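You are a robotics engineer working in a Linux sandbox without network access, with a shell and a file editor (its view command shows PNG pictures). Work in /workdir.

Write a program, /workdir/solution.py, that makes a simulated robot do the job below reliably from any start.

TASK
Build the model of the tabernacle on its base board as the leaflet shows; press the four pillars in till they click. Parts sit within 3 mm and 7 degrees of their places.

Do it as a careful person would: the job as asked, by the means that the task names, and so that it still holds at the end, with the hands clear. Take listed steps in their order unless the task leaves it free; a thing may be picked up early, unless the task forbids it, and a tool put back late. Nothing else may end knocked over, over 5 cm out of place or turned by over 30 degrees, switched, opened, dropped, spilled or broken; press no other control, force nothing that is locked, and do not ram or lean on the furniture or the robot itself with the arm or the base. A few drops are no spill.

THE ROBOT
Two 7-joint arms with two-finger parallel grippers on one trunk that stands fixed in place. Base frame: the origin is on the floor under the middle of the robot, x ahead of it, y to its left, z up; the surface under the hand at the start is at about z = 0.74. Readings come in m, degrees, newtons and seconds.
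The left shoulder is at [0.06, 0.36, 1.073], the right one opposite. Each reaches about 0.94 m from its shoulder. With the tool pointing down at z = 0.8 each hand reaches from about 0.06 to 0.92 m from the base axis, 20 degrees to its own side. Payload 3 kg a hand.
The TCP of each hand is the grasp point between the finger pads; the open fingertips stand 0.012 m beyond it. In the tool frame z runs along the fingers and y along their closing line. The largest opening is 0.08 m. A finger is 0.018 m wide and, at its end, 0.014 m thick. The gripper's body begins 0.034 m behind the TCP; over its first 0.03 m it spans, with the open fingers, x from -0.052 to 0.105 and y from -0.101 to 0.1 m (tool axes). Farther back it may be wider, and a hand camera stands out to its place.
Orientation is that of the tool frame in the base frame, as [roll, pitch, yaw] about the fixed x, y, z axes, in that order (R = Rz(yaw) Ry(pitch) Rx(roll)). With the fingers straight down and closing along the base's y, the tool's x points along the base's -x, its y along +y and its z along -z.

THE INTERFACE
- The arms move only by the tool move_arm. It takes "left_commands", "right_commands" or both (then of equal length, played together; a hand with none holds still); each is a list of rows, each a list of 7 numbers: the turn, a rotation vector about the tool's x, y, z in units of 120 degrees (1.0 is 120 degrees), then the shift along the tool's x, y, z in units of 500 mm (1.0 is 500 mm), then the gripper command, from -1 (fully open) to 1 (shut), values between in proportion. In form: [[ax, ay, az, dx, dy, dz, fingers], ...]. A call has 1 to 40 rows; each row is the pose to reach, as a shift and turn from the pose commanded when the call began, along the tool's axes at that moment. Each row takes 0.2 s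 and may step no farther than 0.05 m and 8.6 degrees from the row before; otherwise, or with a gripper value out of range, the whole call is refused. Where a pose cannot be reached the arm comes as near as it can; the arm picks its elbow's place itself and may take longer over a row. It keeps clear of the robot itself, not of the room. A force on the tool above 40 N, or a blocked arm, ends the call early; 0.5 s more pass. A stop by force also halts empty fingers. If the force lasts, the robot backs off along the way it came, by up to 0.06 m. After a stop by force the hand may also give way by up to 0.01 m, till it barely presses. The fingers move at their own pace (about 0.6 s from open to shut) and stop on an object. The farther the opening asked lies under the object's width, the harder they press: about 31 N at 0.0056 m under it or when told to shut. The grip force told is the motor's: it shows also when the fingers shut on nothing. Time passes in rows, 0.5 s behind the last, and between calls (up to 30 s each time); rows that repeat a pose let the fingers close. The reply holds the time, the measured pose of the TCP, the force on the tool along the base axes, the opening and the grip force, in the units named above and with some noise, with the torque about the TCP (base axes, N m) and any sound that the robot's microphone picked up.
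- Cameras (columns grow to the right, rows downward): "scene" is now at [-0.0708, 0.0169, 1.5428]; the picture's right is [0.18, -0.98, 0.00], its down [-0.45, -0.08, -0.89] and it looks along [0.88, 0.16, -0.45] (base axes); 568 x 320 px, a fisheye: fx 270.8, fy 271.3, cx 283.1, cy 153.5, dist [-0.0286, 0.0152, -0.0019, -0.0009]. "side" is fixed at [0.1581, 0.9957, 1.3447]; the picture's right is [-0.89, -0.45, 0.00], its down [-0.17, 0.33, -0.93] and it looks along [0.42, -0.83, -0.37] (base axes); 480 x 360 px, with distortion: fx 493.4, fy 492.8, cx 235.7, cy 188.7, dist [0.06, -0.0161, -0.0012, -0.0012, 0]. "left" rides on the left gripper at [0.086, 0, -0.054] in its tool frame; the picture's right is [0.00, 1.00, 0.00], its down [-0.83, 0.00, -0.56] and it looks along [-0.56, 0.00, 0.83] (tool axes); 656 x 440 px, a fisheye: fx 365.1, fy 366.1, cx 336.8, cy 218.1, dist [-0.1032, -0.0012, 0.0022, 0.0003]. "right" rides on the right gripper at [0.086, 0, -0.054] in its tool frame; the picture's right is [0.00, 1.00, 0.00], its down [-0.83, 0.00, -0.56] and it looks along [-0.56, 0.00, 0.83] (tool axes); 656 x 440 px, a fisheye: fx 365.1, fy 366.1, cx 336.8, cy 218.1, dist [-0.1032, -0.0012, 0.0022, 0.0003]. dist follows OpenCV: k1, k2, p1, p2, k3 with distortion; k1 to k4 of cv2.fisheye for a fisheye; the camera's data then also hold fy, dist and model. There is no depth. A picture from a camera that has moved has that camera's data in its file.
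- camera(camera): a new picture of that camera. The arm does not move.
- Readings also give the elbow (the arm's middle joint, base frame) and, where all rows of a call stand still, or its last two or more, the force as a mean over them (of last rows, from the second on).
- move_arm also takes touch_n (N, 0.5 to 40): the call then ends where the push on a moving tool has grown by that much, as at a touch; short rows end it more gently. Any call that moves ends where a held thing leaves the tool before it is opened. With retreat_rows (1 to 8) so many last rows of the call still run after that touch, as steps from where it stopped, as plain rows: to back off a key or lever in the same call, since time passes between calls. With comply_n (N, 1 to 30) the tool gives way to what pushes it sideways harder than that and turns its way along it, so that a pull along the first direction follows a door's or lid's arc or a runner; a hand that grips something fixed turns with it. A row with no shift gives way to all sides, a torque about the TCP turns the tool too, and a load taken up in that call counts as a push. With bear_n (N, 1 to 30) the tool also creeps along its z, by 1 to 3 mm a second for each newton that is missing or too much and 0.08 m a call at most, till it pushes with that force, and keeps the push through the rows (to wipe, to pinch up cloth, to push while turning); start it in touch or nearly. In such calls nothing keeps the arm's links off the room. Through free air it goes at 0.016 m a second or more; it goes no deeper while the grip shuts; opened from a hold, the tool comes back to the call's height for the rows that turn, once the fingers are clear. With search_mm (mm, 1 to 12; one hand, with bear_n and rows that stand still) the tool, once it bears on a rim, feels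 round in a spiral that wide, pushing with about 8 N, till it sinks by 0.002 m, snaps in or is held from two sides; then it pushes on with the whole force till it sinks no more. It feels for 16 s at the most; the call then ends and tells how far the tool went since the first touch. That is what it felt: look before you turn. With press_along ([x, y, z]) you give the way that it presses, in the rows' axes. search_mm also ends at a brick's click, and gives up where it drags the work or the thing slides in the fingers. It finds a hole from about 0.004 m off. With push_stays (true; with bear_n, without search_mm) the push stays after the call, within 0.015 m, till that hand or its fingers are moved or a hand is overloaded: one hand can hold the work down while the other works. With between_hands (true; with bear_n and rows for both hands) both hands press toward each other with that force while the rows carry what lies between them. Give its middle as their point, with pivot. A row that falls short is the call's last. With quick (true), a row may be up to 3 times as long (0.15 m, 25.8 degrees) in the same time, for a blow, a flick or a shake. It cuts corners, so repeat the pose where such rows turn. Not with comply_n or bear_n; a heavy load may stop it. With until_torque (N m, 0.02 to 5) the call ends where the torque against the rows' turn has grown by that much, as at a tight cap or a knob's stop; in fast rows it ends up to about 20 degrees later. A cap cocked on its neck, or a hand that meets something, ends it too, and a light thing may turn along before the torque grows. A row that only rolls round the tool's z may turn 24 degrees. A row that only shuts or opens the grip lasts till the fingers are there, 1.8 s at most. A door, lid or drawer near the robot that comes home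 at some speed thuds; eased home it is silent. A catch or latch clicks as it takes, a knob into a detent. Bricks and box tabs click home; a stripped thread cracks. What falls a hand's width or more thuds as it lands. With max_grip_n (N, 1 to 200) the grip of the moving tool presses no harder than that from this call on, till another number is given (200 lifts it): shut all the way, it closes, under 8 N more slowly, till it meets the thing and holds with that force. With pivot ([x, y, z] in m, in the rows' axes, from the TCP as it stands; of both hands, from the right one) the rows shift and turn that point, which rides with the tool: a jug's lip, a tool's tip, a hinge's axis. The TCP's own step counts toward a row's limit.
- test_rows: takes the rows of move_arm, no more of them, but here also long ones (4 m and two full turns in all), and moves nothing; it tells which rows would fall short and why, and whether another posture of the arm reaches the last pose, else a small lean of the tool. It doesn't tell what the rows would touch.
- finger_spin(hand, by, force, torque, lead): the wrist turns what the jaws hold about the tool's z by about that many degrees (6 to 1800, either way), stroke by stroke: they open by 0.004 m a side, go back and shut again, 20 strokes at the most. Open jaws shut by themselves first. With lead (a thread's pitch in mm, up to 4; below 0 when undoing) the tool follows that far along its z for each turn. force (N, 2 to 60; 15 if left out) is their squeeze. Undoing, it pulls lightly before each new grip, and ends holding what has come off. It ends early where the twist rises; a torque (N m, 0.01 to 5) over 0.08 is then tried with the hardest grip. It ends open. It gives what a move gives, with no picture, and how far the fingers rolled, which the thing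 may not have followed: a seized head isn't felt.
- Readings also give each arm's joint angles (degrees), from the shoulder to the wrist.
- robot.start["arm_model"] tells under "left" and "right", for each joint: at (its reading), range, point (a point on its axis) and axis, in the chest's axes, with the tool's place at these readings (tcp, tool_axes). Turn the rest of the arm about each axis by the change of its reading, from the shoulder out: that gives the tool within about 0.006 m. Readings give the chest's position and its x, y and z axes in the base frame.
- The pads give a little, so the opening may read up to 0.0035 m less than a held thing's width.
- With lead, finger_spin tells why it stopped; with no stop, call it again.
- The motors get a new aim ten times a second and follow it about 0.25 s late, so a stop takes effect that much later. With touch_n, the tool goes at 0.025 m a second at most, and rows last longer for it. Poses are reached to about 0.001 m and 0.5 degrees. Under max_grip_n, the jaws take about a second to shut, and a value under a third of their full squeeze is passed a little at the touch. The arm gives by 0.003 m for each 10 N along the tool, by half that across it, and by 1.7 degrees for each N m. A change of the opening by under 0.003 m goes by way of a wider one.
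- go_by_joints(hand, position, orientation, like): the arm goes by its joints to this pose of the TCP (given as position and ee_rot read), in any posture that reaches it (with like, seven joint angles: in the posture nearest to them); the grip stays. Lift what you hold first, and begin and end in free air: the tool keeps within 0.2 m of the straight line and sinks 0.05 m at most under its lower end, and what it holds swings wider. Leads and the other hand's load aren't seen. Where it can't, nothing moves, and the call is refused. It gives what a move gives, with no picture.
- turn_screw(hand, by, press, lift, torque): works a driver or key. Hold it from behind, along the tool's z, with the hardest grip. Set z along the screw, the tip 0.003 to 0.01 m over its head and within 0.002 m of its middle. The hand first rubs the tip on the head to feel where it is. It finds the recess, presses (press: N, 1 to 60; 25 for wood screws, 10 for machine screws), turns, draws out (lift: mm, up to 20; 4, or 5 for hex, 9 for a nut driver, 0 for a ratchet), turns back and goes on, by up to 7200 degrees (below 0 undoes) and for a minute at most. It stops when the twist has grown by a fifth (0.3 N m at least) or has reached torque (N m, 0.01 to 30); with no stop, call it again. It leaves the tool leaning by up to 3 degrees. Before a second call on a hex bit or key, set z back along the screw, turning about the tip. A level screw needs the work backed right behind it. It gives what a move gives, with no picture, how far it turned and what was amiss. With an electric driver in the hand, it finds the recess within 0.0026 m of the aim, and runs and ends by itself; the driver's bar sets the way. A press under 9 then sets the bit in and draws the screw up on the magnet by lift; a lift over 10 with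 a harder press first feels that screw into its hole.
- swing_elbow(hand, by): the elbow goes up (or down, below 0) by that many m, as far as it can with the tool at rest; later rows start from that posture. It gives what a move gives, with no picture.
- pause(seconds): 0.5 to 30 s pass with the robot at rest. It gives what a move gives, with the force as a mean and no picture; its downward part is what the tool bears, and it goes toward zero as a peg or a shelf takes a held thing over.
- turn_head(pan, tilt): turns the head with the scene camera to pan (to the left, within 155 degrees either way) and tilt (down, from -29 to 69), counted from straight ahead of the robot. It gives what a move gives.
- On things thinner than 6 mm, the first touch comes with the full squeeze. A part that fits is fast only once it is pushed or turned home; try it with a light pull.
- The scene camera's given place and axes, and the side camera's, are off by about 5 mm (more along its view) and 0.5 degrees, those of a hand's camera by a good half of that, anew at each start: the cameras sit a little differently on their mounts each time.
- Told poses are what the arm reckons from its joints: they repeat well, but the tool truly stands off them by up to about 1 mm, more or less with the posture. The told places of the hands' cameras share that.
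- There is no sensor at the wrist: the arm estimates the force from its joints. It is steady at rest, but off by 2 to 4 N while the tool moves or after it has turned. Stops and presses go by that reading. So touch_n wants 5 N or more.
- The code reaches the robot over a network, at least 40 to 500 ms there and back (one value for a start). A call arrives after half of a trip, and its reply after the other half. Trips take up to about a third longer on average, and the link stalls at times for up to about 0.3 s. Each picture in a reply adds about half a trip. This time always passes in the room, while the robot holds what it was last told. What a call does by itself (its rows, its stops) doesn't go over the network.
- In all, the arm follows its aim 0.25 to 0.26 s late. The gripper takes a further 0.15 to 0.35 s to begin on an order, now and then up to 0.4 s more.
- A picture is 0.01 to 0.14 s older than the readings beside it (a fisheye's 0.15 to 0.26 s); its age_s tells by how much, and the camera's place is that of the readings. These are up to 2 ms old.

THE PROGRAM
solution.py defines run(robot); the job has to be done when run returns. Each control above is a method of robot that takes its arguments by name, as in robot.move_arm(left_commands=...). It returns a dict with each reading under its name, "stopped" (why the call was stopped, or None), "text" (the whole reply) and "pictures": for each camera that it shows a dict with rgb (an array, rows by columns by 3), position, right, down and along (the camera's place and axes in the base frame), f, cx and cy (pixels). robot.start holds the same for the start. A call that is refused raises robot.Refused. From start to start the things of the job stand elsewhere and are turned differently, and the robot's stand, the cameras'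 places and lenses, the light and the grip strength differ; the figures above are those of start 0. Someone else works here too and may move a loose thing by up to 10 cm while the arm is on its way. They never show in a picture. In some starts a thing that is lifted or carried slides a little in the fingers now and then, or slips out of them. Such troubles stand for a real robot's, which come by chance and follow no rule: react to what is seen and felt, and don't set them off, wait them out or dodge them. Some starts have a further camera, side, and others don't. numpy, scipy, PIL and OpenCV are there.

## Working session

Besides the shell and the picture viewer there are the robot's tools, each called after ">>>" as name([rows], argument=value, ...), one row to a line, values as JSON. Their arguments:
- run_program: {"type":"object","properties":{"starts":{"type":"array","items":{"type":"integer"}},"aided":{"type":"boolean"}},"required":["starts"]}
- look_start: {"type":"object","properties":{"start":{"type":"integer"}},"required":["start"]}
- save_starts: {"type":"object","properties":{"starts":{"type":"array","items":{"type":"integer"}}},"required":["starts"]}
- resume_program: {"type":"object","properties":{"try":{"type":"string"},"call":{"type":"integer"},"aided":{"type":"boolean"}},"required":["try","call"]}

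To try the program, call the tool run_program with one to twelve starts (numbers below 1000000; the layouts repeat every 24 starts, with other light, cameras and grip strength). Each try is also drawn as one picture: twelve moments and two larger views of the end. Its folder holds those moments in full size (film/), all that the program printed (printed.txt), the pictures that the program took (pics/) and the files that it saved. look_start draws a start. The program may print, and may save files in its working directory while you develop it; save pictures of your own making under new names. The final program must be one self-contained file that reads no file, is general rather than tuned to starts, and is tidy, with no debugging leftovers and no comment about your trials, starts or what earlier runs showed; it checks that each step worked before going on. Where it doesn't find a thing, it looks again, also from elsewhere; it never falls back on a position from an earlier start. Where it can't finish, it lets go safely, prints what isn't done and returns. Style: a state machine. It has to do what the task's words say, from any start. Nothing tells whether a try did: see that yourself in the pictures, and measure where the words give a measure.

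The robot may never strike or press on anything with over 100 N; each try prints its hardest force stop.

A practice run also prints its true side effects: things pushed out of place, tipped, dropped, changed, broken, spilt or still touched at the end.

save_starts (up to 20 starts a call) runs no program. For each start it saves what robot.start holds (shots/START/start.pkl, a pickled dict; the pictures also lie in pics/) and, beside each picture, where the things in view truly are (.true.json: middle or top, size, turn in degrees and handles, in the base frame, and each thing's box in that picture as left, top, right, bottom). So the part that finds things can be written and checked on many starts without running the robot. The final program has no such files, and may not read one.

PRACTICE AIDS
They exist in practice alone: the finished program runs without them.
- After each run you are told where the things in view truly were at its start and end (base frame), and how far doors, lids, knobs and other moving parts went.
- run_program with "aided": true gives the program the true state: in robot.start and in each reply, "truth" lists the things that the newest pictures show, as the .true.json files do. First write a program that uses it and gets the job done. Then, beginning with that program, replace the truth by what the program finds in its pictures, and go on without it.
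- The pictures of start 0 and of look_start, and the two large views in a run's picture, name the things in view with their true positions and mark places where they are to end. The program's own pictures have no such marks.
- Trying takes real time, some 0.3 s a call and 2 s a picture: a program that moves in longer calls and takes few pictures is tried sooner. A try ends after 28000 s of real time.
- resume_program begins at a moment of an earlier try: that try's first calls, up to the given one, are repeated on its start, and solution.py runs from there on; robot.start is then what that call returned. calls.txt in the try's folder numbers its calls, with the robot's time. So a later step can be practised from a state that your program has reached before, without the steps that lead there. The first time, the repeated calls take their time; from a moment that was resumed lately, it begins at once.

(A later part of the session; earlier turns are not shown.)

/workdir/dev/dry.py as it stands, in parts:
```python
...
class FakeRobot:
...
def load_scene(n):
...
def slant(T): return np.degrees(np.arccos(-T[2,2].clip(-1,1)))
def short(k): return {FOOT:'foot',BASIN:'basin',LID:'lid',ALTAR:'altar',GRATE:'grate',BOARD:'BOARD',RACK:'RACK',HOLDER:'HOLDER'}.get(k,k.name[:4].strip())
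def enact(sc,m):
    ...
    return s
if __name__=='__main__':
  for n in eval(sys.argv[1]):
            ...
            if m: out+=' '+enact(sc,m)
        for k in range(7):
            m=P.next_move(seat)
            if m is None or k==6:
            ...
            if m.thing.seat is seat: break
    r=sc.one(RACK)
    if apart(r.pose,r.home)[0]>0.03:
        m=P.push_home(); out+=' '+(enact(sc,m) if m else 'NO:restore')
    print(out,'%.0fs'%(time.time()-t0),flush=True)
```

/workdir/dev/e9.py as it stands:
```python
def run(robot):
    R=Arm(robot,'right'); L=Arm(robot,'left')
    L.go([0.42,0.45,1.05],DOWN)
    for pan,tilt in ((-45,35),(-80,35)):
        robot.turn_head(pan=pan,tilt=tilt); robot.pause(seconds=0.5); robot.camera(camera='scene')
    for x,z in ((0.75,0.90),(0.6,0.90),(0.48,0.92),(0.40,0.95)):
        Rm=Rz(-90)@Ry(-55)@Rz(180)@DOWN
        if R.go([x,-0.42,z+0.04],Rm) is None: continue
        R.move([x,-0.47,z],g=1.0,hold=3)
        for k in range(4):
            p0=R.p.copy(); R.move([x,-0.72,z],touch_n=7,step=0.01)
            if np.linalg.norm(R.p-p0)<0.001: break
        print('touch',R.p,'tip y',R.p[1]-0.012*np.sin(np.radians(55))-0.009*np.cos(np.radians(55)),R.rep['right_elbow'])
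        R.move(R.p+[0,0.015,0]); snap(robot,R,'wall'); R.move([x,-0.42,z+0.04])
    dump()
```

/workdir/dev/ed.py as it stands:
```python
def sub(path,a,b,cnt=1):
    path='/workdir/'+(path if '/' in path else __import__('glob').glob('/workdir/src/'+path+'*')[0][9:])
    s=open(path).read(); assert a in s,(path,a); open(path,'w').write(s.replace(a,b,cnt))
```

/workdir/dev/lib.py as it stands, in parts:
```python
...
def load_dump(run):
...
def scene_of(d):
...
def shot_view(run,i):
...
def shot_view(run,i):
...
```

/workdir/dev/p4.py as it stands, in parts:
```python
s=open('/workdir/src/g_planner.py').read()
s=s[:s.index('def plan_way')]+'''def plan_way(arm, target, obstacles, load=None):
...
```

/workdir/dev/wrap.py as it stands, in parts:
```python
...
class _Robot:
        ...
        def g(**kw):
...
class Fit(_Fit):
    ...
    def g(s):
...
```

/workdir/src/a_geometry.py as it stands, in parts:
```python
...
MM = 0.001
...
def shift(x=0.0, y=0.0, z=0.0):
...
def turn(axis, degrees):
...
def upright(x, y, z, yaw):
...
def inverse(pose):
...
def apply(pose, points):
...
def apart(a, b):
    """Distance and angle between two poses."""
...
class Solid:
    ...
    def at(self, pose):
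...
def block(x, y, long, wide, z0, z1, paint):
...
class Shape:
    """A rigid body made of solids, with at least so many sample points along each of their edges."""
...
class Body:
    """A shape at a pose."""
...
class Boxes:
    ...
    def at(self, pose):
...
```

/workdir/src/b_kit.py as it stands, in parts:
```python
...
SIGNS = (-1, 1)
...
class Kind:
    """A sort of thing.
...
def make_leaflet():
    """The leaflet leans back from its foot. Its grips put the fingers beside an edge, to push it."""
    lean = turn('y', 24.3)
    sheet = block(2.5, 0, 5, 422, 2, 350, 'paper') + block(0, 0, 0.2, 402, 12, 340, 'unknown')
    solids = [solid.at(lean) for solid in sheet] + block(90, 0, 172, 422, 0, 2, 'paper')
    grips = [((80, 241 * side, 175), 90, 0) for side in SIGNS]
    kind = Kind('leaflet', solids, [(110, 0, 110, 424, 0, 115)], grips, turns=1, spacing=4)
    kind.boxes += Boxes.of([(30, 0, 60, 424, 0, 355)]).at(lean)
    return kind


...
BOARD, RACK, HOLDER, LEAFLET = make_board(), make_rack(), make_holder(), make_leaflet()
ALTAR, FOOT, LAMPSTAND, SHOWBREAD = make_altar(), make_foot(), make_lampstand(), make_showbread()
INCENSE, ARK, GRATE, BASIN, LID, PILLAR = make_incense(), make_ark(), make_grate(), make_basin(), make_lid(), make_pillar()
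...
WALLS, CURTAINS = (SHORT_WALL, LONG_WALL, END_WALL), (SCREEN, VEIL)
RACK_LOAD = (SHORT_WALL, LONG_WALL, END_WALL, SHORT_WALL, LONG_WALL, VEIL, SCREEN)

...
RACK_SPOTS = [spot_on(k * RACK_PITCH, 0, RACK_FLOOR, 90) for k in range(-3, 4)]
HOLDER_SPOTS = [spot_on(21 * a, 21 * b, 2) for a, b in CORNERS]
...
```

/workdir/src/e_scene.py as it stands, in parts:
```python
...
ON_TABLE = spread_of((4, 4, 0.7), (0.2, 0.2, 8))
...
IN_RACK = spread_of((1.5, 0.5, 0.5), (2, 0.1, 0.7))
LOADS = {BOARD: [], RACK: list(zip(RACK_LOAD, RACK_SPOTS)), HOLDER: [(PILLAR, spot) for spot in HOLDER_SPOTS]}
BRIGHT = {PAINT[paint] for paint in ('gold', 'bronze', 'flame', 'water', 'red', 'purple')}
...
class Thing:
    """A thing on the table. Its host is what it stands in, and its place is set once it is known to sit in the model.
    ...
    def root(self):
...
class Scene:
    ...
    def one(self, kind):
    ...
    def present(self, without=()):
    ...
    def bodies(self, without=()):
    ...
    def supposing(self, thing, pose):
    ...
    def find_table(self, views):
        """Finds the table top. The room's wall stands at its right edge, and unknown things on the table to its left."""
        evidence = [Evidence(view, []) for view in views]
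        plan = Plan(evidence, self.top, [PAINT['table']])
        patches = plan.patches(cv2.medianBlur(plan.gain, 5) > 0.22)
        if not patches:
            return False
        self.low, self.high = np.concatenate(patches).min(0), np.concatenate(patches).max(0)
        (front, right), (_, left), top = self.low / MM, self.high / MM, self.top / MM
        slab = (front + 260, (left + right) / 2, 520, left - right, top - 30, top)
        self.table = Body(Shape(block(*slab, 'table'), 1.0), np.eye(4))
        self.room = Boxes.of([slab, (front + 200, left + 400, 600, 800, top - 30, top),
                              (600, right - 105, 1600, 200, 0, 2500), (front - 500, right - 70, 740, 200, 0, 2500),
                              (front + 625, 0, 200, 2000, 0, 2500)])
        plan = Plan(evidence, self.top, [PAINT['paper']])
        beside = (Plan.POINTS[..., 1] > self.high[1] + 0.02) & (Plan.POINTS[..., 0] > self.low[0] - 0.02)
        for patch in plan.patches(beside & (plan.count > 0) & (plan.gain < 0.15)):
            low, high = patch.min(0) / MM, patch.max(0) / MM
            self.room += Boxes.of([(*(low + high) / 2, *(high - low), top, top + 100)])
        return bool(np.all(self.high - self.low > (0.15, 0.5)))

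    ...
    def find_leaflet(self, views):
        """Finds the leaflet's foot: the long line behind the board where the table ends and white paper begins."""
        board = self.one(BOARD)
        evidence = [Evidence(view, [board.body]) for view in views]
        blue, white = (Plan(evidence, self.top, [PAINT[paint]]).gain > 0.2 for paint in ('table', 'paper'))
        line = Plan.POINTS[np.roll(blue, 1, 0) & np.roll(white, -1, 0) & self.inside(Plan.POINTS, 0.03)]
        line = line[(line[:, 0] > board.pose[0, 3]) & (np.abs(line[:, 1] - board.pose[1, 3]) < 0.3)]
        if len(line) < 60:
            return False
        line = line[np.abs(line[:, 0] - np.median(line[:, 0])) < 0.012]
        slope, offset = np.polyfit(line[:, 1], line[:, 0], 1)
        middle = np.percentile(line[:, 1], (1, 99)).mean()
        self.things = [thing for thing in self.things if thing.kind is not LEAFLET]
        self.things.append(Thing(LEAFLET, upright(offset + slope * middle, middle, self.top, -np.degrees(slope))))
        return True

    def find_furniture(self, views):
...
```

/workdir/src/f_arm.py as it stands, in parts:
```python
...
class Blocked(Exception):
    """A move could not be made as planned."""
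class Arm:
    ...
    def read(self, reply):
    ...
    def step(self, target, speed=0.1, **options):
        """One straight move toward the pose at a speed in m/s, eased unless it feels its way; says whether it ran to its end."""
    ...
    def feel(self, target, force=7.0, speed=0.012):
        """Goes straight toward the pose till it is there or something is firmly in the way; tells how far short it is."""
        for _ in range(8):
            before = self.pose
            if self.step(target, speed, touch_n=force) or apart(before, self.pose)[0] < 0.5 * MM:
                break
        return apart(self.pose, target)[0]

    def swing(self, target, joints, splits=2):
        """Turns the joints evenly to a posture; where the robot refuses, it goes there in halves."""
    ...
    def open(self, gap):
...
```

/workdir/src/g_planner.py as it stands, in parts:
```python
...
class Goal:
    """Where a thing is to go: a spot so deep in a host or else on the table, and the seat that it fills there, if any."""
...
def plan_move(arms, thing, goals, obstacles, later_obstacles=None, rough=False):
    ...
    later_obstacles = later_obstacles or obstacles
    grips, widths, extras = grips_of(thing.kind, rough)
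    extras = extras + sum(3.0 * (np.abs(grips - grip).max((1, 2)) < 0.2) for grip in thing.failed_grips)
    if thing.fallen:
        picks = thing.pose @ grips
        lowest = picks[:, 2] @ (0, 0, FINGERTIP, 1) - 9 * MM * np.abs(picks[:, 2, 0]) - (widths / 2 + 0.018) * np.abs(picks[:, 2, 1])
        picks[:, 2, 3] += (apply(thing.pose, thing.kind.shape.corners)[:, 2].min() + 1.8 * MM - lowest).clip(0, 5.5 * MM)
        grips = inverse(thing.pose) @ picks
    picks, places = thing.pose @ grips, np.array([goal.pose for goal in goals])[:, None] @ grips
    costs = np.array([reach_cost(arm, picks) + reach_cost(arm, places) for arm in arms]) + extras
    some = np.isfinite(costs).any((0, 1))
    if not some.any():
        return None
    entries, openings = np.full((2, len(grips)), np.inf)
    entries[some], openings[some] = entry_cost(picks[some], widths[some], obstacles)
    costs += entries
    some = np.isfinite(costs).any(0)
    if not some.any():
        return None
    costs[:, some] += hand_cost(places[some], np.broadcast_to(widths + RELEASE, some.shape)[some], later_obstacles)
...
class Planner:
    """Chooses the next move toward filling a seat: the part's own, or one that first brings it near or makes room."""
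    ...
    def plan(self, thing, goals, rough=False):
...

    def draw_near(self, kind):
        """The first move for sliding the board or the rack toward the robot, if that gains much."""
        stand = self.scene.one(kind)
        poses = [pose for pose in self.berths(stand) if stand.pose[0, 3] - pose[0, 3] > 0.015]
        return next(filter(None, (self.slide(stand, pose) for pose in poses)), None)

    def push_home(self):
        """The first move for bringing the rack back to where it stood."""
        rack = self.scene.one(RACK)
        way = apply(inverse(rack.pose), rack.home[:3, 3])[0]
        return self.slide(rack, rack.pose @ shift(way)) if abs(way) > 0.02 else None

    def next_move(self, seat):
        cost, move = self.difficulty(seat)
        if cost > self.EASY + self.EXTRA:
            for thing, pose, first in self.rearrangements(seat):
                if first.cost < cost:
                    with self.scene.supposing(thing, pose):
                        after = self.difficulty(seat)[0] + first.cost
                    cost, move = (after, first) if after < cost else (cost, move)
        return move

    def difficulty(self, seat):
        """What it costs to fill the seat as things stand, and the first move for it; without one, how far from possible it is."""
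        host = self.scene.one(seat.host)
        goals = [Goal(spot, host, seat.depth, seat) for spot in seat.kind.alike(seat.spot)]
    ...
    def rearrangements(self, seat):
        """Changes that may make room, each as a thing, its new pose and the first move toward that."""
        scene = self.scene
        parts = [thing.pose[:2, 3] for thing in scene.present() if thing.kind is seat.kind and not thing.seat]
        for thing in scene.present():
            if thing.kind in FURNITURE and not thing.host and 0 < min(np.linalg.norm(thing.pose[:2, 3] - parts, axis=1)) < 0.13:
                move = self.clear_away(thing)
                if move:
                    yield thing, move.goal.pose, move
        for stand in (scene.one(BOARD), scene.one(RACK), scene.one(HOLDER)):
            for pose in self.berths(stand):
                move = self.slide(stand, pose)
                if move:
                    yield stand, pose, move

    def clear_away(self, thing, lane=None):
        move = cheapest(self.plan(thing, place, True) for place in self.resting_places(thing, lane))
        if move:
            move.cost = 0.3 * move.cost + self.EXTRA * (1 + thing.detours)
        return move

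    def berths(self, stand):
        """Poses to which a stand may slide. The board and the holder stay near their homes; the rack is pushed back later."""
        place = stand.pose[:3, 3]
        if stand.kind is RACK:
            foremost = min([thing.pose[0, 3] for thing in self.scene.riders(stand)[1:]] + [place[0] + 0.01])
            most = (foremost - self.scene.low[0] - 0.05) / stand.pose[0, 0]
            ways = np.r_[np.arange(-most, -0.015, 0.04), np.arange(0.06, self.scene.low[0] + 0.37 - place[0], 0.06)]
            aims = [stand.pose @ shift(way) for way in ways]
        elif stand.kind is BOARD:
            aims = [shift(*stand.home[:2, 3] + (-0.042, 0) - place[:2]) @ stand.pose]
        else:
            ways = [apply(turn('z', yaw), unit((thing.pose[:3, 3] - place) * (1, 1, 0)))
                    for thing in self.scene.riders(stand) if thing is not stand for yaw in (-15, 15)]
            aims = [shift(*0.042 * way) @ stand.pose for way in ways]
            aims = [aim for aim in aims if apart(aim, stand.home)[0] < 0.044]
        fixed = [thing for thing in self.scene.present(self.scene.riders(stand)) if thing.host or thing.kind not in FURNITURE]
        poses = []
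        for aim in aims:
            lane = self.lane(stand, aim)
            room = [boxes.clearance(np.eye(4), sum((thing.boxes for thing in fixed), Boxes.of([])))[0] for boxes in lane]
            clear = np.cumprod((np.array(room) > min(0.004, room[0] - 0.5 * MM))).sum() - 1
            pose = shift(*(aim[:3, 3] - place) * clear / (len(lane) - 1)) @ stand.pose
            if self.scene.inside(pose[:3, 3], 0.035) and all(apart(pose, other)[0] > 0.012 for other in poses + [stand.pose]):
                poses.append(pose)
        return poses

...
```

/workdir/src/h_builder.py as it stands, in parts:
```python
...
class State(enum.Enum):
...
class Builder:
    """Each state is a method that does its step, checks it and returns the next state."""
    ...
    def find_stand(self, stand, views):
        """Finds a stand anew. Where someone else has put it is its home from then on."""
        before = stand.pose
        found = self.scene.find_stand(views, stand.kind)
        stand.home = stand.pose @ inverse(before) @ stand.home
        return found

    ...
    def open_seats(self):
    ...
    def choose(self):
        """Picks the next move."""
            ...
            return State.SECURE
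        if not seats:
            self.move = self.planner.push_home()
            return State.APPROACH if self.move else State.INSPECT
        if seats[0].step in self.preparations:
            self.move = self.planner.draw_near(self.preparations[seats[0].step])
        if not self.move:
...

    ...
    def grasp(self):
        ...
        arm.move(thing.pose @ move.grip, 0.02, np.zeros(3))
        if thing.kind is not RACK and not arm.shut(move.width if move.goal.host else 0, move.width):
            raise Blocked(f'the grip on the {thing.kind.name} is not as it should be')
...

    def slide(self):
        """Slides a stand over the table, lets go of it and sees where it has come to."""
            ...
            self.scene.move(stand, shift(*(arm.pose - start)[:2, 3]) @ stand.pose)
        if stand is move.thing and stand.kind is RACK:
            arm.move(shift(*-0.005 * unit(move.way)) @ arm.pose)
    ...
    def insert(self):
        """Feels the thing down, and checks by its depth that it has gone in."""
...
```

View /workdir/v/m.png

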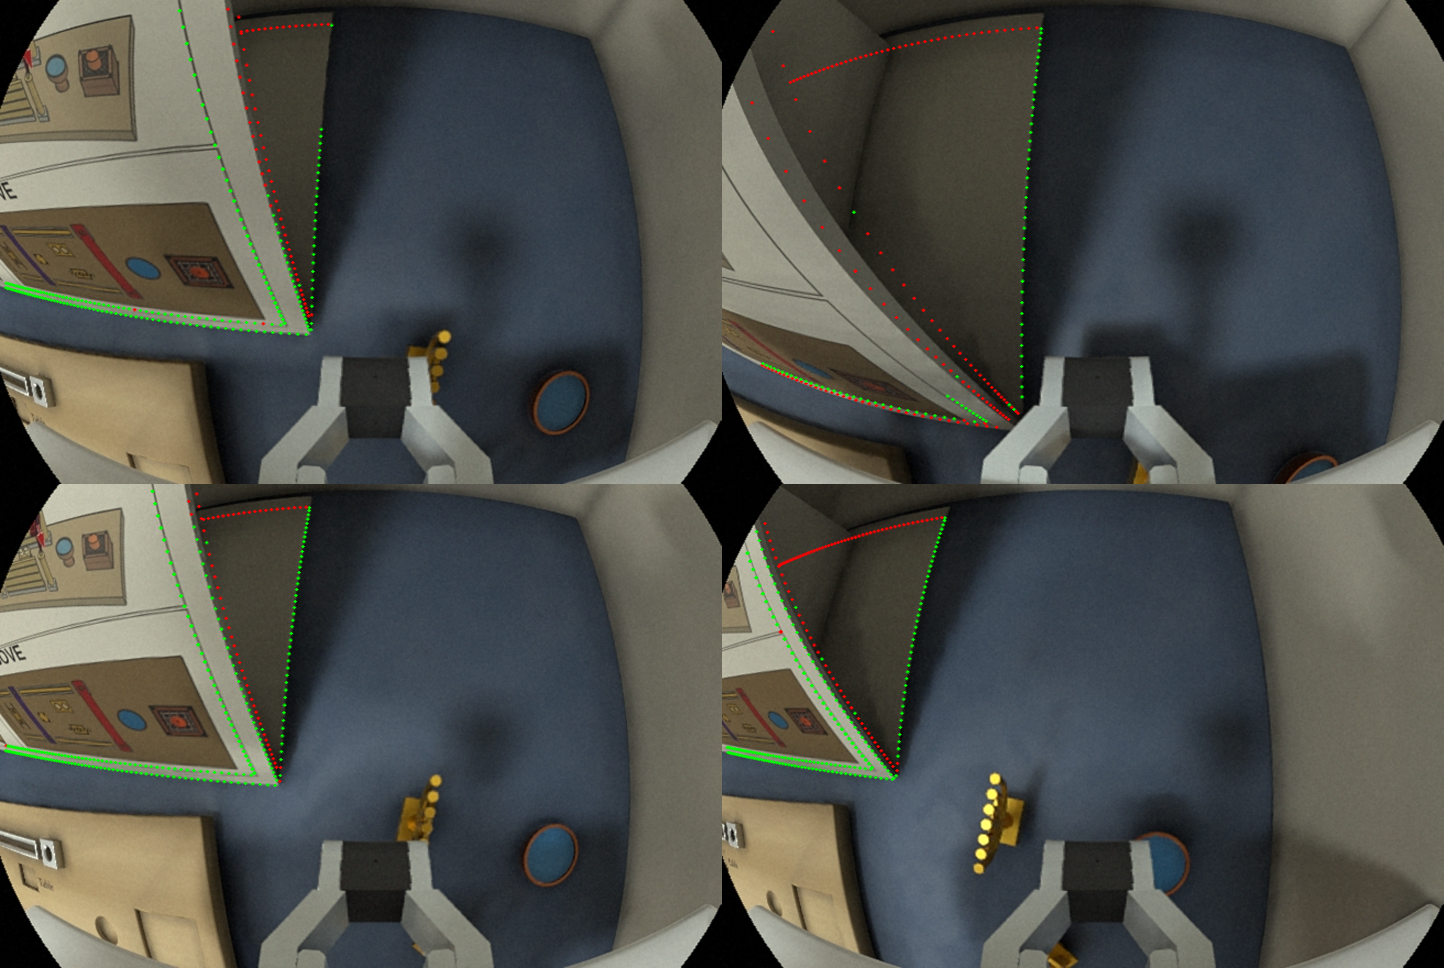

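```bash
cd /workdir; export OMP_NUM_THREADS=1 OPENBLAS_NUM_THREADS=1; cat > dev/t34.py <<'EOF'
import sys; sys.path.insert(0,'dev')
from lib import *
run='027_start84'; D=load_dump(run)
V=[shot_view(run,i) for i in (0,1)]; sc=scene_of(D['shots'][0]['state']); L=sc.one(LEAFLET)
run2='024_start84'; V2=[shot_view(run2,i) for i in range(0,20,2)]
def shape(lean,th,W=422,H=350,base=192,inset=10):
    sheet = block(th/2, 0, th, W, 1, H, 'paper') + block(0, 0, 0.2, W-2*inset, 12, H-10, 'unknown')
    return Shape([s.at(turn('y',lean)) for s in sheet] + block(base/2+2, 0, base-4, W, 0, 2, 'paper'),4*MM)
for a in [(l,1.5) for l in (23,23.5,24,24.5)]+[(23.5,3),(24,3),(23.5,1.5,420),(23.5,1.5,418)]:
    S=shape(*a); f=Fit(V,Body(S,L.pose),sc.bodies([L]),ON_TABLE,4); g=Fit(V2,Body(S,L.pose),sc.bodies([L]),ON_TABLE,4)
    print(a,'%.3f %.3f'%(f.quality,g.quality),f.six[:3]*1e3,g.six[:3]*1e3)
EOF
python3 dev/t34.py
```

```text
(23, 1.5) 0.743 0.824 [-1.744  2.203  0.239] [-1.196  1.628  0.778]
(23.5, 1.5) 0.740 0.817 [-1.658  2.335  0.418] [-1.31   1.815  0.865]
(24, 1.5) 0.747 0.805 [-1.548  2.625 -0.408] [-1.447  1.967  0.946]
(24.5, 1.5) 0.686 0.793 [-1.498  2.705 -0.251] [-1.506  2.15   0.938]
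(23.5, 3) 0.685 0.817 [-1.664  2.33   0.499] [-1.308  1.808  0.862]
(24, 3) 0.708 0.805 [-1.733  2.428  0.429] [-1.445  1.956  0.945]
(23.5, 1.5, 420) 0.744 0.788 [-1.648  1.336  0.409] [-1.426  2.172  0.944]
(23.5, 1.5, 418) 0.743 0.762 [-1.638  0.348  0.389] [-0.965  3.727  0.483]
```

```bash
cd /workdir; export OMP_NUM_THREADS=1 OPENBLAS_NUM_THREADS=1; cat > dev/e12.py <<'EOF'
import sys; sys.path.insert(0,'dev')
from ed import *
sub('b','''    lean = turn('y', 24.3)
    sheet = block(2.5, 0, 5, 422, 2, 350, 'paper') + block(0, 0, 0.2, 402, 12, 340, 'unknown')
    solids = [solid.at(lean) for solid in sheet] + block(90, 0, 172, 422, 0, 2, 'paper')
    grips = [((80, 241 * side, 175), 90, 0) for side in SIGNS]
    kind = Kind('leaflet', solids, [(110, 0, 110, 424, 0, 115)], grips, turns=1, spacing=4)
''','''    lean = turn('y', 23.5)
    sheet = block(0.75, 0, 1.5, 422, 1, 350, 'paper') + block(0, 0, 0.2, 402, 12, 340, 'unknown')
    solids = [solid.at(lean) for solid in sheet] + block(96, 0, 188, 422, 0, 2, 'paper')
    grips = [((0.435 * z - 3, 241 * side, z), 90, 0) for side in SIGNS for z in (90, 150)]
    kind = Kind('leaflet', solids, [(110, 0, 110, 424, 0, 115), (96, 0, 188, 424, 0, 2)], grips, turns=1, spacing=4)
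''')
sub('b',"RACK_LOAD = (","PUSHED = (RACK, LEAFLET)\nRACK_LOAD = (")
sub('e','''LOADS = {BOARD: [], RACK:''','''LOADS = {BOARD: [], LEAFLET: [], RACK:''')
sub('e','''LOADS = {BOARD: [], LEAFLET: [], RACK: list(zip(RACK_LOAD, RACK_SPOTS)), HOLDER: [(PILLAR, spot) for spot in HOLDER_SPOTS]}''',
'''LOADS = {BOARD: [], LEAFLET: [], RACK: list(zip(RACK_LOAD, RACK_SPOTS)), HOLDER: [(PILLAR, spot) for spot in HOLDER_SPOTS]}''')
sub('e','''(600, right - 105, 1600, 200, 0, 2500)''','''(600, right - 107, 1600, 200, 0, 2500)''')
sub('e','''        """Finds the leaflet's foot: the long line behind the board where the table ends and white paper begins."""
        board = self.one(BOARD)
''','''        """Finds the leaflet by its foot: the long line behind the board where the table ends and white paper begins."""
        board, leaflet = self.one(BOARD), self.one(LEAFLET)
''')
sub('e','''        middle = np.percentile(line[:, 1], (1, 99)).mean()
        self.things = [thing for thing in self.things if thing.kind is not LEAFLET]
        self.things.append(Thing(LEAFLET, upright(offset + slope * middle, middle, self.top, -np.degrees(slope))))
        return True
''','''        middles = np.percentile(line[:, 1], (1, 99)) + np.array([1, -1]) * LEAFLET.shape.high[1]
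        bodies = [Body(LEAFLET.shape, upright(offset + slope * y, y, self.top, -np.degrees(slope))) for y in middles]
        fit = max((Fit(views, body, self.bodies([leaflet]), ON_TABLE, 8) for body in bodies), key=lambda fit: fit.quality)
        if fit.quality < 0.3:
            return False
        if leaflet:
            leaflet.pose = fit.pose
        else:
            self.things.append(Thing(LEAFLET, fit.pose))
        return True
''')
sub('h','''        found = self.scene.find_stand(views, stand.kind)
''','''        found = self.scene.find_leaflet(views) if stand.kind is LEAFLET else self.scene.find_stand(views, stand.kind)
''')
sub('h',"if thing.kind is not RACK and not arm.shut","if thing.kind not in PUSHED and not arm.shut")
sub('h',"        if stand is move.thing and stand.kind is RACK:","        if move.thing.kind in PUSHED:")
sub('g','''    picks, places = thing.pose @ grips, np.array([goal.pose for goal in goals])[:, None] @ grips
''','''    picks, places = thing.pose @ grips, np.array([goal.pose for goal in goals])[:, None] @ grips
    if thing.kind in PUSHED:
        extras = np.where((picks - thing.pose)[:, :3, 3] @ (goals[0].pose - thing.pose)[:3, 3] > 0, np.inf, extras)
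''')
sub('g','''        """The first move for bringing the rack back to where it stood."""
        rack = self.scene.one(RACK)
        way = apply(inverse(rack.pose), rack.home[:3, 3])[0]
        return self.slide(rack, rack.pose @ shift(way)) if abs(way) > 0.02 else None
''','''        """The first move for bringing the leaflet and the rack back to where they stood."""
        for kind, along in ((LEAFLET, (0, 1, 0)), (RACK, (1, 0, 0))):
            stand = self.scene.one(kind)
            way = apply(inverse(stand.pose), stand.home[:3, 3]) * along
            move = np.linalg.norm(way) > 0.02 and self.slide(stand, stand.pose @ shift(*way))
            if move:
                return move
        return None
''')
sub('g','''        for stand in (scene.one(BOARD), scene.one(RACK), scene.one(HOLDER)):
            for pose in self.berths(stand):
                move = self.slide(stand, pose)
                if move:
                    yield stand, pose, move
''','''        for stand in map(scene.one, LOADS):
            for pose in self.berths(stand):
                move = (stand.kind is not LEAFLET or self.uncovers(pose, parts)) and self.slide(stand, pose)
                if move:
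                    yield stand, pose, move

    def uncovers(self, pose, places):
        """Whether the leaflet would go away from one of these places beside it if it slid to the pose."""
        now = self.scene.one(LEAFLET).pose[:2, 3]
        return any(x > now[0] - 0.06 and (y - now[1]) * (pose[1, 3] - now[1]) < 0 for x, y in places)
''')
sub('g','''        """Poses to which a stand may slide. The board and the holder stay near their homes; the rack is pushed back later."""''',
'''        """Poses to which a stand may slide. The board and the holder stay near their homes; the others are pushed back later."""''')
sub('g','''        elif stand.kind is BOARD:
''','''        elif stand.kind is LEAFLET:
            aims = [stand.pose @ shift(y=side * way) for side in SIGNS for way in (0.045, 0.08, 0.12)]
        elif stand.kind is BOARD:
''')
sub('f','''                break
        return apart(self.pose, target)[0]''','''                break
            if 'blocked' in self.stopped:
                raise Blocked(self.stopped)
        return apart(self.pose, target)[0]''')
sub('f','''            if self.step(target, speed, touch_n=force) or apart(before, self.pose)[0] < 0.5 * MM:
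                break
            if 'blocked' in self.stopped:
                raise Blocked(self.stopped)
''','''            if not self.step(target, speed, touch_n=force) and 'blocked' in self.stopped:
                raise Blocked(self.stopped)
            if not self.stopped or apart(before, self.pose)[0] < 0.5 * MM:
                break
''')
EOF
python3 dev/e12.py; python3 - <<'EOF'
s=open('/workdir/dev/dry.py').read()
s=s.replace("""    r=sc.one(RACK)
    if apart(r.pose,r.home)[0]>0.03:
        m=P.push_home(); out+=' '+(enact(sc,m) if m else 'NO:restore')
""","""    for k in range(4):
        m=P.push_home()
        if m: out+=' '+enact(sc,m)
    for k in PUSHED:
        r=sc.one(k)
        if apart(r.pose,r.home)[0]>0.03: out+=' NO:restore'+k.name
""").replace("HOLDER:'HOLDER'}","HOLDER:'HOLDER',LEAFLET:'LEAF'}")
open('/workdir/dev/dry.py','w').write(s)
EOF
(timeout 500 python3 dev/dry.py "[6,16]" & timeout 500 python3 dev/dry.py "[19]"; wait)
```

```text
 6 r0/0 r0/1 r0/0 r0/0 r10/1 r0/0 r0/1 [LEAF -0,45] (basin r35/13) r0/0 [HOLDER -36,21] (lid r15/8) l0/0 [BOARD -42,0] r5/0 r0/0 r0/0 r0/0 [RACK -68,-8] l5/1 r0/1 l0/1 l0/1 l0/0 l20/3 l0/0 [LEAF 0,-45] [RACK 68,8] 69s
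16 r20/1 (foot l5/5) r0/1 r0/0 r0/0 (ark r5/3) r0/0 r0/0 r0/1 [LEAF 0,45] r25/4 r0/0 [BOARD -42,0] r5/0 r0/0 r0/0 r0/0 r0/1 r0/1 r0/1 l0/1 r5/2 [RACK -106,1] r0/2 r0/0 [LEAF -0,-45] [RACK 106,-1] 34s
19 [LEAF -0,80] (altar r30/10) r0/0 NO:foot r0/0 r0/0 r5/0 r0/0 [HOLDER 20,37] (grate r25/5) r0/1 r0/0 r25/2 [BOARD -42,0] r5/0 r0/0 r0/0 r0/0 r5/1 r0/1 l0/1 l0/1 l5/1 [RACK -121,-15] r5/2 r0/0 [LEAF 0,-80] [RACK 121,15] 114s
```

```bash
cd /workdir; export OMP_NUM_THREADS=1 OPENBLAS_NUM_THREADS=1; cat > dev/t35.py <<'EOF'
import sys; sys.path.insert(0,'dev')
from dry import *
sc,arms=load_scene(19); P=Planner(sc,arms); L,R,F=sc.one(LEAFLET),sc.one(RACK),sc.one(FOOT)
print([ (p-R.pose)[:2,3]*1e3 for p in P.berths(R)])
for dl in (80,0,-45):
    row=[]
    for dr in (0,20,40,60,80):
        with sc.supposing(L,L.pose@shift(y=dl*MM)), sc.supposing(R,R.pose@shift(-dr*MM)):
            m=P.plan(F,[Goal(F.pose)],True); row.append('%s%.0f/%.1f'%(m.arm.side[0],slant(F.pose@m.grip),m.cost) if m else '-')
    print(dl,row)
EOF
python3 dev/t35.py
```

```text
[array([59.539,  7.425]), array([119.078,  14.85 ]), array([178.616,  22.275])]
80 ['-', '-', '-', 'l40/16.3', 'l25/7.2']
0 ['-', 'l15/7.7', 'l25/2.8', 'l25/2.6', 'l25/2.6']
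-45 ['-', 'l15/7.7', 'l25/2.8', 'l25/2.6', 'l25/2.6']
```

```bash
cd /workdir; export OMP_NUM_THREADS=1 OPENBLAS_NUM_THREADS=1; cat > dev/e13.py <<'EOF'
import sys; sys.path.insert(0,'dev')
from ed import *
s=open('/workdir/src/g_planner.py').read()
a=s.index('    def draw_near(self, kind):'); b=s.index('    def next_move(self, seat):')
s=s[:a]+'''    def draw_near(self, kind):
        """The first move for sliding the board or the rack toward the robot, if that gains much."""
        stand = self.scene.one(kind)
        poses = [pose for pose in self.berths(stand, 0.05) if stand.pose[0, 3] - pose[0, 3] > 0.015]
        return next(filter(None, (self.slide(stand, pose) for pose in poses)), None)

    def push_home(self):
        """The first move for pushing back the leaflet, once no part waits beside it, or the rack, once the model is built."""
        scene = self.scene
        waiting = [thing.pose[:2, 3] for thing in scene.present() if thing.kind not in LOADS and not thing.seat]
        for kind, along in ((LEAFLET, (0, 1, 0)), (RACK, (1, 0, 0))):
            stand = scene.one(kind)
            way = apply(inverse(stand.pose), stand.home[:3, 3]) * along
            if np.linalg.norm(way) > 0.02 and not (self.beside_leaflet(waiting, way[1]) if kind is LEAFLET else waiting):
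                move = self.slide(stand, stand.pose @ shift(*way))
                if move:
                    return move
        return None

    def beside_leaflet(self, places, side):
        """Whether one of the places is beside the leaflet, to its left or, with a side below zero, to its right."""
        foot = self.scene.one(LEAFLET).pose[:2, 3]
        return any(x > foot[0] - 0.06 and (y - foot[1]) * side > 0 for x, y in places)

'''+s[b:]
a=s.index('        for stand in map(scene.one, LOADS):'); b=s.index('    def clear_away(')
s=s[:a]+'''        for stand in map(scene.one, LOADS):
            for pose in self.berths(stand, 0.05) or self.berths(stand, 0.0):
                if stand.kind is not LEAFLET or self.beside_leaflet(parts, (stand.pose - pose)[1, 3]):
                    move = self.slide(stand, pose)
                    if move:
                        yield stand, pose, move

'''+s[b:]
open('/workdir/src/g_planner.py','w').write(s)
sub('g','''            for pose in self.berths(stand, 0.05) or self.berths(stand, 0.0):
''','''            for pose in self.berths(stand, 0.01):
''')
sub('g','''    def berths(self, stand):
        """Poses to which a stand may slide. The board and the holder stay near their homes; the others are pushed back later."""''',
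'''    def berths(self, stand, rim):
        """Poses to which a stand may slide; the panels stay as far as the rim from the table's front.

        The board and the holder stay near their homes. The rack and the leaflet are pushed back later.
        """''')
sub('g',"most = (foremost - self.scene.low[0] - 0.05) / stand.pose[0, 0]","most = (foremost - self.scene.low[0] - rim) / stand.pose[0, 0]")
sub('h','''        if not seats:
            self.move = self.planner.push_home()
            return State.APPROACH if self.move else State.INSPECT
''','''        self.move = self.planner.push_home()
        if self.move or not seats:
            return State.APPROACH if self.move else State.INSPECT
''')
EOF
python3 dev/e13.py; python3 - <<'EOF'
s=open('/workdir/dev/dry.py').read()
s=s.replace("""        for k in range(7):
            m=P.next_move(seat)""","""        for k in range(7):
            m=P.push_home() or P.next_move(seat)""")
open('/workdir/dev/dry.py','w').write(s)
EOF
(timeout 570 python3 dev/dry.py "[6,16,3,0,1,2,4,5,7]" & timeout 570 python3 dev/dry.py "[19,8,9,10,11,12,13,14]"; wait)
```

```text
 6 r0/0 r0/1 r0/0 r0/0 r10/1 r0/0 r0/1 [LEAF -0,45] (basin r35/13) [LEAF 0,-45] r0/0 [HOLDER -36,21] (lid r15/8) l0/0 [BOARD -42,0] r5/0 r0/0 r0/0 r0/0 [RACK -68,-8] l5/1 r0/1 l0/1 l0/1 l0/0 l20/3 l0/0 [RACK 68,8] 81s
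16 r20/1 (foot l5/5) r0/1 r0/0 r0/0 (ark r5/3) r0/0 r0/0 r0/1 [LEAF 0,45] r25/4 r0/0 [BOARD -42,0] [LEAF -0,-45] r5/0 r0/0 r0/0 r0/0 r0/1 r0/1 r0/1 l0/1 r5/2 [RACK -106,1] r0/2 r0/0 [RACK 106,-1] 34s
19 [LEAF -0,80] (altar r30/10) r0/0 NO:foot r0/0 r0/0 r5/0 r0/0 [LEAF 0,-80] [HOLDER 20,37] (grate r25/5) r0/1 r0/0 r25/2 [BOARD -42,0] r5/0 r0/0 r0/0 r0/0 r5/1 r0/1 l0/1 l0/1 l5/1 [RACK -121,-15] r5/2 r0/0 [RACK 121,15] 124s
 3 r0/1 r0/1 r10/1 r15/1 l25/4 r0/0 r5/2 [HOLDER -39,-14] r5/0 r20/2 [BOARD -42,0] r15/1 r5/0 r0/0 r0/0 [RACK -52,-0] l20/4 r20/3 l0/0 l0/0 l5/1 l30/8 l10/0 [RACK 52,0] 62s
 8 [HOLDER 25,34] r10/2 r0/1 r0/1 r0/0 r5/0 (lamp r0/7) r0/0 r0/1 r0/0 (lid r20/11) r0/1 r10/0 r0/0 r0/0 r0/0 r15/5 r0/2 l5/0 r0/0 l15/4 [RACK -126,9] r5/2 r0/0 [RACK 126,-9] 103s
 9 (altar r5/7) r0/0 r0/1 r0/0 r0/0 r5/0 r0/0 r10/4 r0/0 r5/1 [BOARD -42,-0] r5/0 r0/0 r0/0 r0/0 [RACK -120,-0] r5/1 r0/1 r0/1 l0/1 l5/1 [RACK -115,-0] r5/2 r0/0 [RACK 235,1] 10s
10 r5/2 r0/1 r10/6 r5/0 r0/0 r0/0 (grate r10/5) r0/1 r20/5 r0/0 [BOARD -42,0] r5/0 r0/0 r0/0 r0/0 [RACK -97,16] r0/1 r0/1 l0/1 l0/1 l5/1 [RACK -114,19] r10/2 r0/0 [RACK 211,-35] 11s
 0 r0/0 (ark r0/6) [RACK -123,2] (foot l35/9) r0/0 r0/3 r0/0 r0/2 r0/0 r5/3 r0/0 (lid r25/5) l5/1 [BOARD -42,-0] r5/0 r0/0 r0/0 r0/0 l10/1 r0/1 l0/1 l0/1 l0/0 l20/4 l0/0 [RACK 123,-2] 71s
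 1 r0/0 r0/1 r0/0 r0/0 r10/2 r0/0 r0/1 r10/1 [HOLDER 21,-36] r15/1 r10/0 r0/0 r0/0 r0/0 [RACK -90,12] r10/4 r0/2 l5/1 l0/1 l15/4 [RACK -114,16] r10/2 r0/0 [RACK 204,-28] 29s
11 r0/0 r0/1 r0/0 r0/0 r5/0 r0/0 r0/1 [LEAF 0,45] r30/4 [LEAF -0,-45] (lid r0/7) l5/0 [BOARD -42,0] r5/0 r0/0 r0/0 r0/0 [RACK -50,-0] l5/1 r5/1 l0/1 l0/1 l0/0 l20/3 l0/0 [RACK 50,0] 33s
 2 r0/0 r5/1 r5/0 r5/0 r10/1 r10/0 r10/2 r10/1 r10/0 [BOARD -24,0] r10/0 r5/0 r0/0 r0/0 [RACK -37,-4] r15/4 r5/1 r5/1 l10/1 [RACK -115,-14] r0/0 r5/3 r0/0 [RACK 151,18] 4s
12 r15/1 r5/2 r0/0 r0/0 r0/3 r10/0 r10/2 r5/0 r0/0 [BOARD -42,0] r5/0 r0/0 r0/0 r0/0 [RACK -72,-8] l5/1 r0/1 l0/1 l0/1 l5/0 l25/5 l0/0 [RACK 72,8] 4s
 4 r0/0 r10/1 r5/1 r0/0 r15/2 (lamp r0/7) r0/0 r0/1 r10/2 r5/0 [BOARD -42,-0] r5/0 r0/0 r0/0 r0/0 [RACK -28,2] r5/1 r0/1 l0/1 l0/1 l5/1 [RACK -115,7] r5/2 r5/0 [RACK 143,-8] 6s
13 r0/0 r0/1 [HOLDER -31,28] r10/2 r0/0 r10/0 r10/0 (grate r20/5) r0/1 r0/0 r5/0 [BOARD -42,0] r5/0 r0/0 r0/0 r0/0 [RACK -69,-11] r5/1 r0/1 l0/1 l0/1 l5/1 l30/6 l5/0 [RACK 69,11] 33s
 5 r0/0 [RACK 180,-9] r5/2 r0/0 r5/0 r0/0 r20/1 [HOLDER 37,19] (grate r25/5) r0/1 r10/4 (lid r0/7) r5/0 [BOARD -42,0] r5/0 r0/0 r0/0 r0/0 [RACK -167,8] r0/1 r0/1 r0/1 l0/1 r5/1 [RACK -115,6] r0/1 r0/0 [RACK 102,-5] 100s
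14 [LEAF 0,63] (altar r25/8) r0/0 r0/1 r0/0 r0/0 r5/0 (lamp r5/7) r0/0 r0/1 r0/0 r5/2 [BOARD -42,-0] r5/0 r0/0 r5/0 r0/0 [RACK -110,8] [LEAF -0,-63] r5/1 r0/1 l0/1 l0/1 l5/1 [RACK -115,8] r10/2 r5/0 [RACK 225,-17] 91s
 7 (altar r5/7) r0/0 [RACK 119,12] r0/1 r0/0 r0/0 r0/0 r0/0 r5/2 [HOLDER -27,32] r10/1 (lid r0/9) r0/0 [BOARD -42,-0] r5/0 r0/0 r0/0 r0/0 [RACK -182,-19] r0/1 r0/1 r0/1 l0/1 r5/2 [RACK -115,-12] r0/2 r0/0 [RACK 177,18] 172s
```

```bash
cd /workdir; export OMP_NUM_THREADS=1 OPENBLAS_NUM_THREADS=1; python3 - <<'EOF'
s=open('/workdir/dev/dry.py').read()
s=s[:s.index("if __name__")]+'''def builder_of(sc,n=0):
    b=Builder(FakeRobot(n)); b.scene=sc; b.planner=Planner(sc,b.arms)
    for t in sc.things: t.home=t.pose if t.home is None else t.home
    return b
def play(b,most=60):
    out=''
    for k in range(most):
        if b.choose() is not State.APPROACH: break
        m=b.move; out+=' '+enact(b.scene,m)
        if m.slides:
            b.preparations={s:k for s,k in b.preparations.items() if k is not m.thing.root.kind or s>min([x.step for x in b.open_seats()],default=9)}
        elif m.goal.seat and m.thing.kind is PILLAR: b.sounds.append('snap')
    for k in PUSHED:
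        r=b.scene.one(k)
        if apart(r.pose,r.home)[0]>0.03: out+=' NO:restore'+k.name
    return out+(' NO:'+str([short(s.kind) for s in b.open_seats()][:3]) if b.open_seats() else '')
if __name__=='__main__':
  for n in eval(sys.argv[1]):
    t0=time.time(); print('%2d'%n,play(builder_of(load_scene(n)[0],n)),'%.0fs'%(time.time()-t0),flush=True)
'''
open('/workdir/dev/dry.py','w').write(s)
EOF
(timeout 570 python3 dev/dry.py "[15,17,18,20,21]" & timeout 570 python3 dev/dry.py "[19,22,23]"; wait); python3 dev/build.py dev
```

```text
15  r0/0 r5/1 r0/0 r0/0 r10/1 r0/0 r0/1 r0/0 r0/0 [BOARD -42,-0] r5/0 r0/0 r0/0 r0/0 [RACK -25,1] r5/1 r0/1 r0/1 l0/1 l5/2 [RACK -115,6] r0/2 r0/0 [RACK 140,-7] 5s
17  r0/0 r0/1 r20/6 r0/0 r0/0 (lamp r0/8) r0/0 r0/1 r0/0 r5/0 [BOARD -42,-0] r5/0 r0/0 r0/0 r0/0 [RACK -117,-6] r0/1 r0/1 l0/1 l0/1 l5/0 l25/5 l0/0 [RACK 117,6] 30s
18  r5/2 [RACK 180,8] r15/3 r0/0 r0/0 r5/0 r25/2 r0/2 r5/0 [HOLDER 34,24] (lid r5/7) r5/0 [BOARD -42,-0] r5/0 r0/0 r0/0 r0/0 [RACK -165,-8] r5/1 r0/1 l0/1 l0/1 l5/1 l25/5 l5/0 91s
20  r20/4 r0/0 [HOLDER 37,19] r25/2 r0/0 r0/0 r5/0 r5/2 r10/4 [HOLDER -35,23] r10/0 [BOARD -42,0] r5/0 r0/0 r0/0 r0/0 r0/1 r0/1 l0/1 l0/1 l0/0 l20/4 l0/0 32s
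19  [LEAF -0,80] (altar r30/10) r0/0 r0/0 r0/0 r5/0 r0/0 [LEAF 0,-80] [RACK -46,-6] (foot l20/5) r0/0 [HOLDER 20,37] (grate r25/5) r0/1 r0/0 r20/2 [BOARD -42,0] r5/0 r0/0 r0/0 r0/0 r5/1 r0/1 r0/0 l0/0 l5/1 [RACK -74,-9] r5/2 r0/0 [RACK 121,15] 223s
21  r0/0 r0/1 r0/0 r0/0 (ark r20/4) r5/0 r5/1 [LEAF -0,32] (grate r25/6) [LEAF 0,-32] r0/1 [HOLDER -23,35] r0/0 r5/0 [BOARD -42,0] r5/0 r0/0 r0/0 r0/0 [RACK -58,6] r5/1 r0/1 l0/1 l0/1 l5/2 [RACK -115,12] r5/2 r0/0 [RACK 172,-18] 73s
22  r10/0 r0/1 [HOLDER 16,39] r30/4 r5/0 r0/0 r0/0 r0/1 r15/2 (lid r5/8) r5/0 r5/0 r0/0 r0/0 r0/0 [RACK -32,-5] r5/2 r0/1 l5/1 l0/1 l10/3 [RACK -114,-19] r5/2 r0/0 [RACK 146,25] 58s
23  r0/0 r0/1 r5/1 r5/0 r15/1 (lamp r0/7) r0/0 (grate r15/4) r0/1 r10/1 (lid r20/10) r15/1 [BOARD -42,0] r10/0 r0/0 r0/0 r0/0 [RACK -38,5] r10/3 r5/1 l10/1 l5/1 [RACK -115,14] r5/0 r20/3 r15/1 [RACK 152,-19] 13s
```

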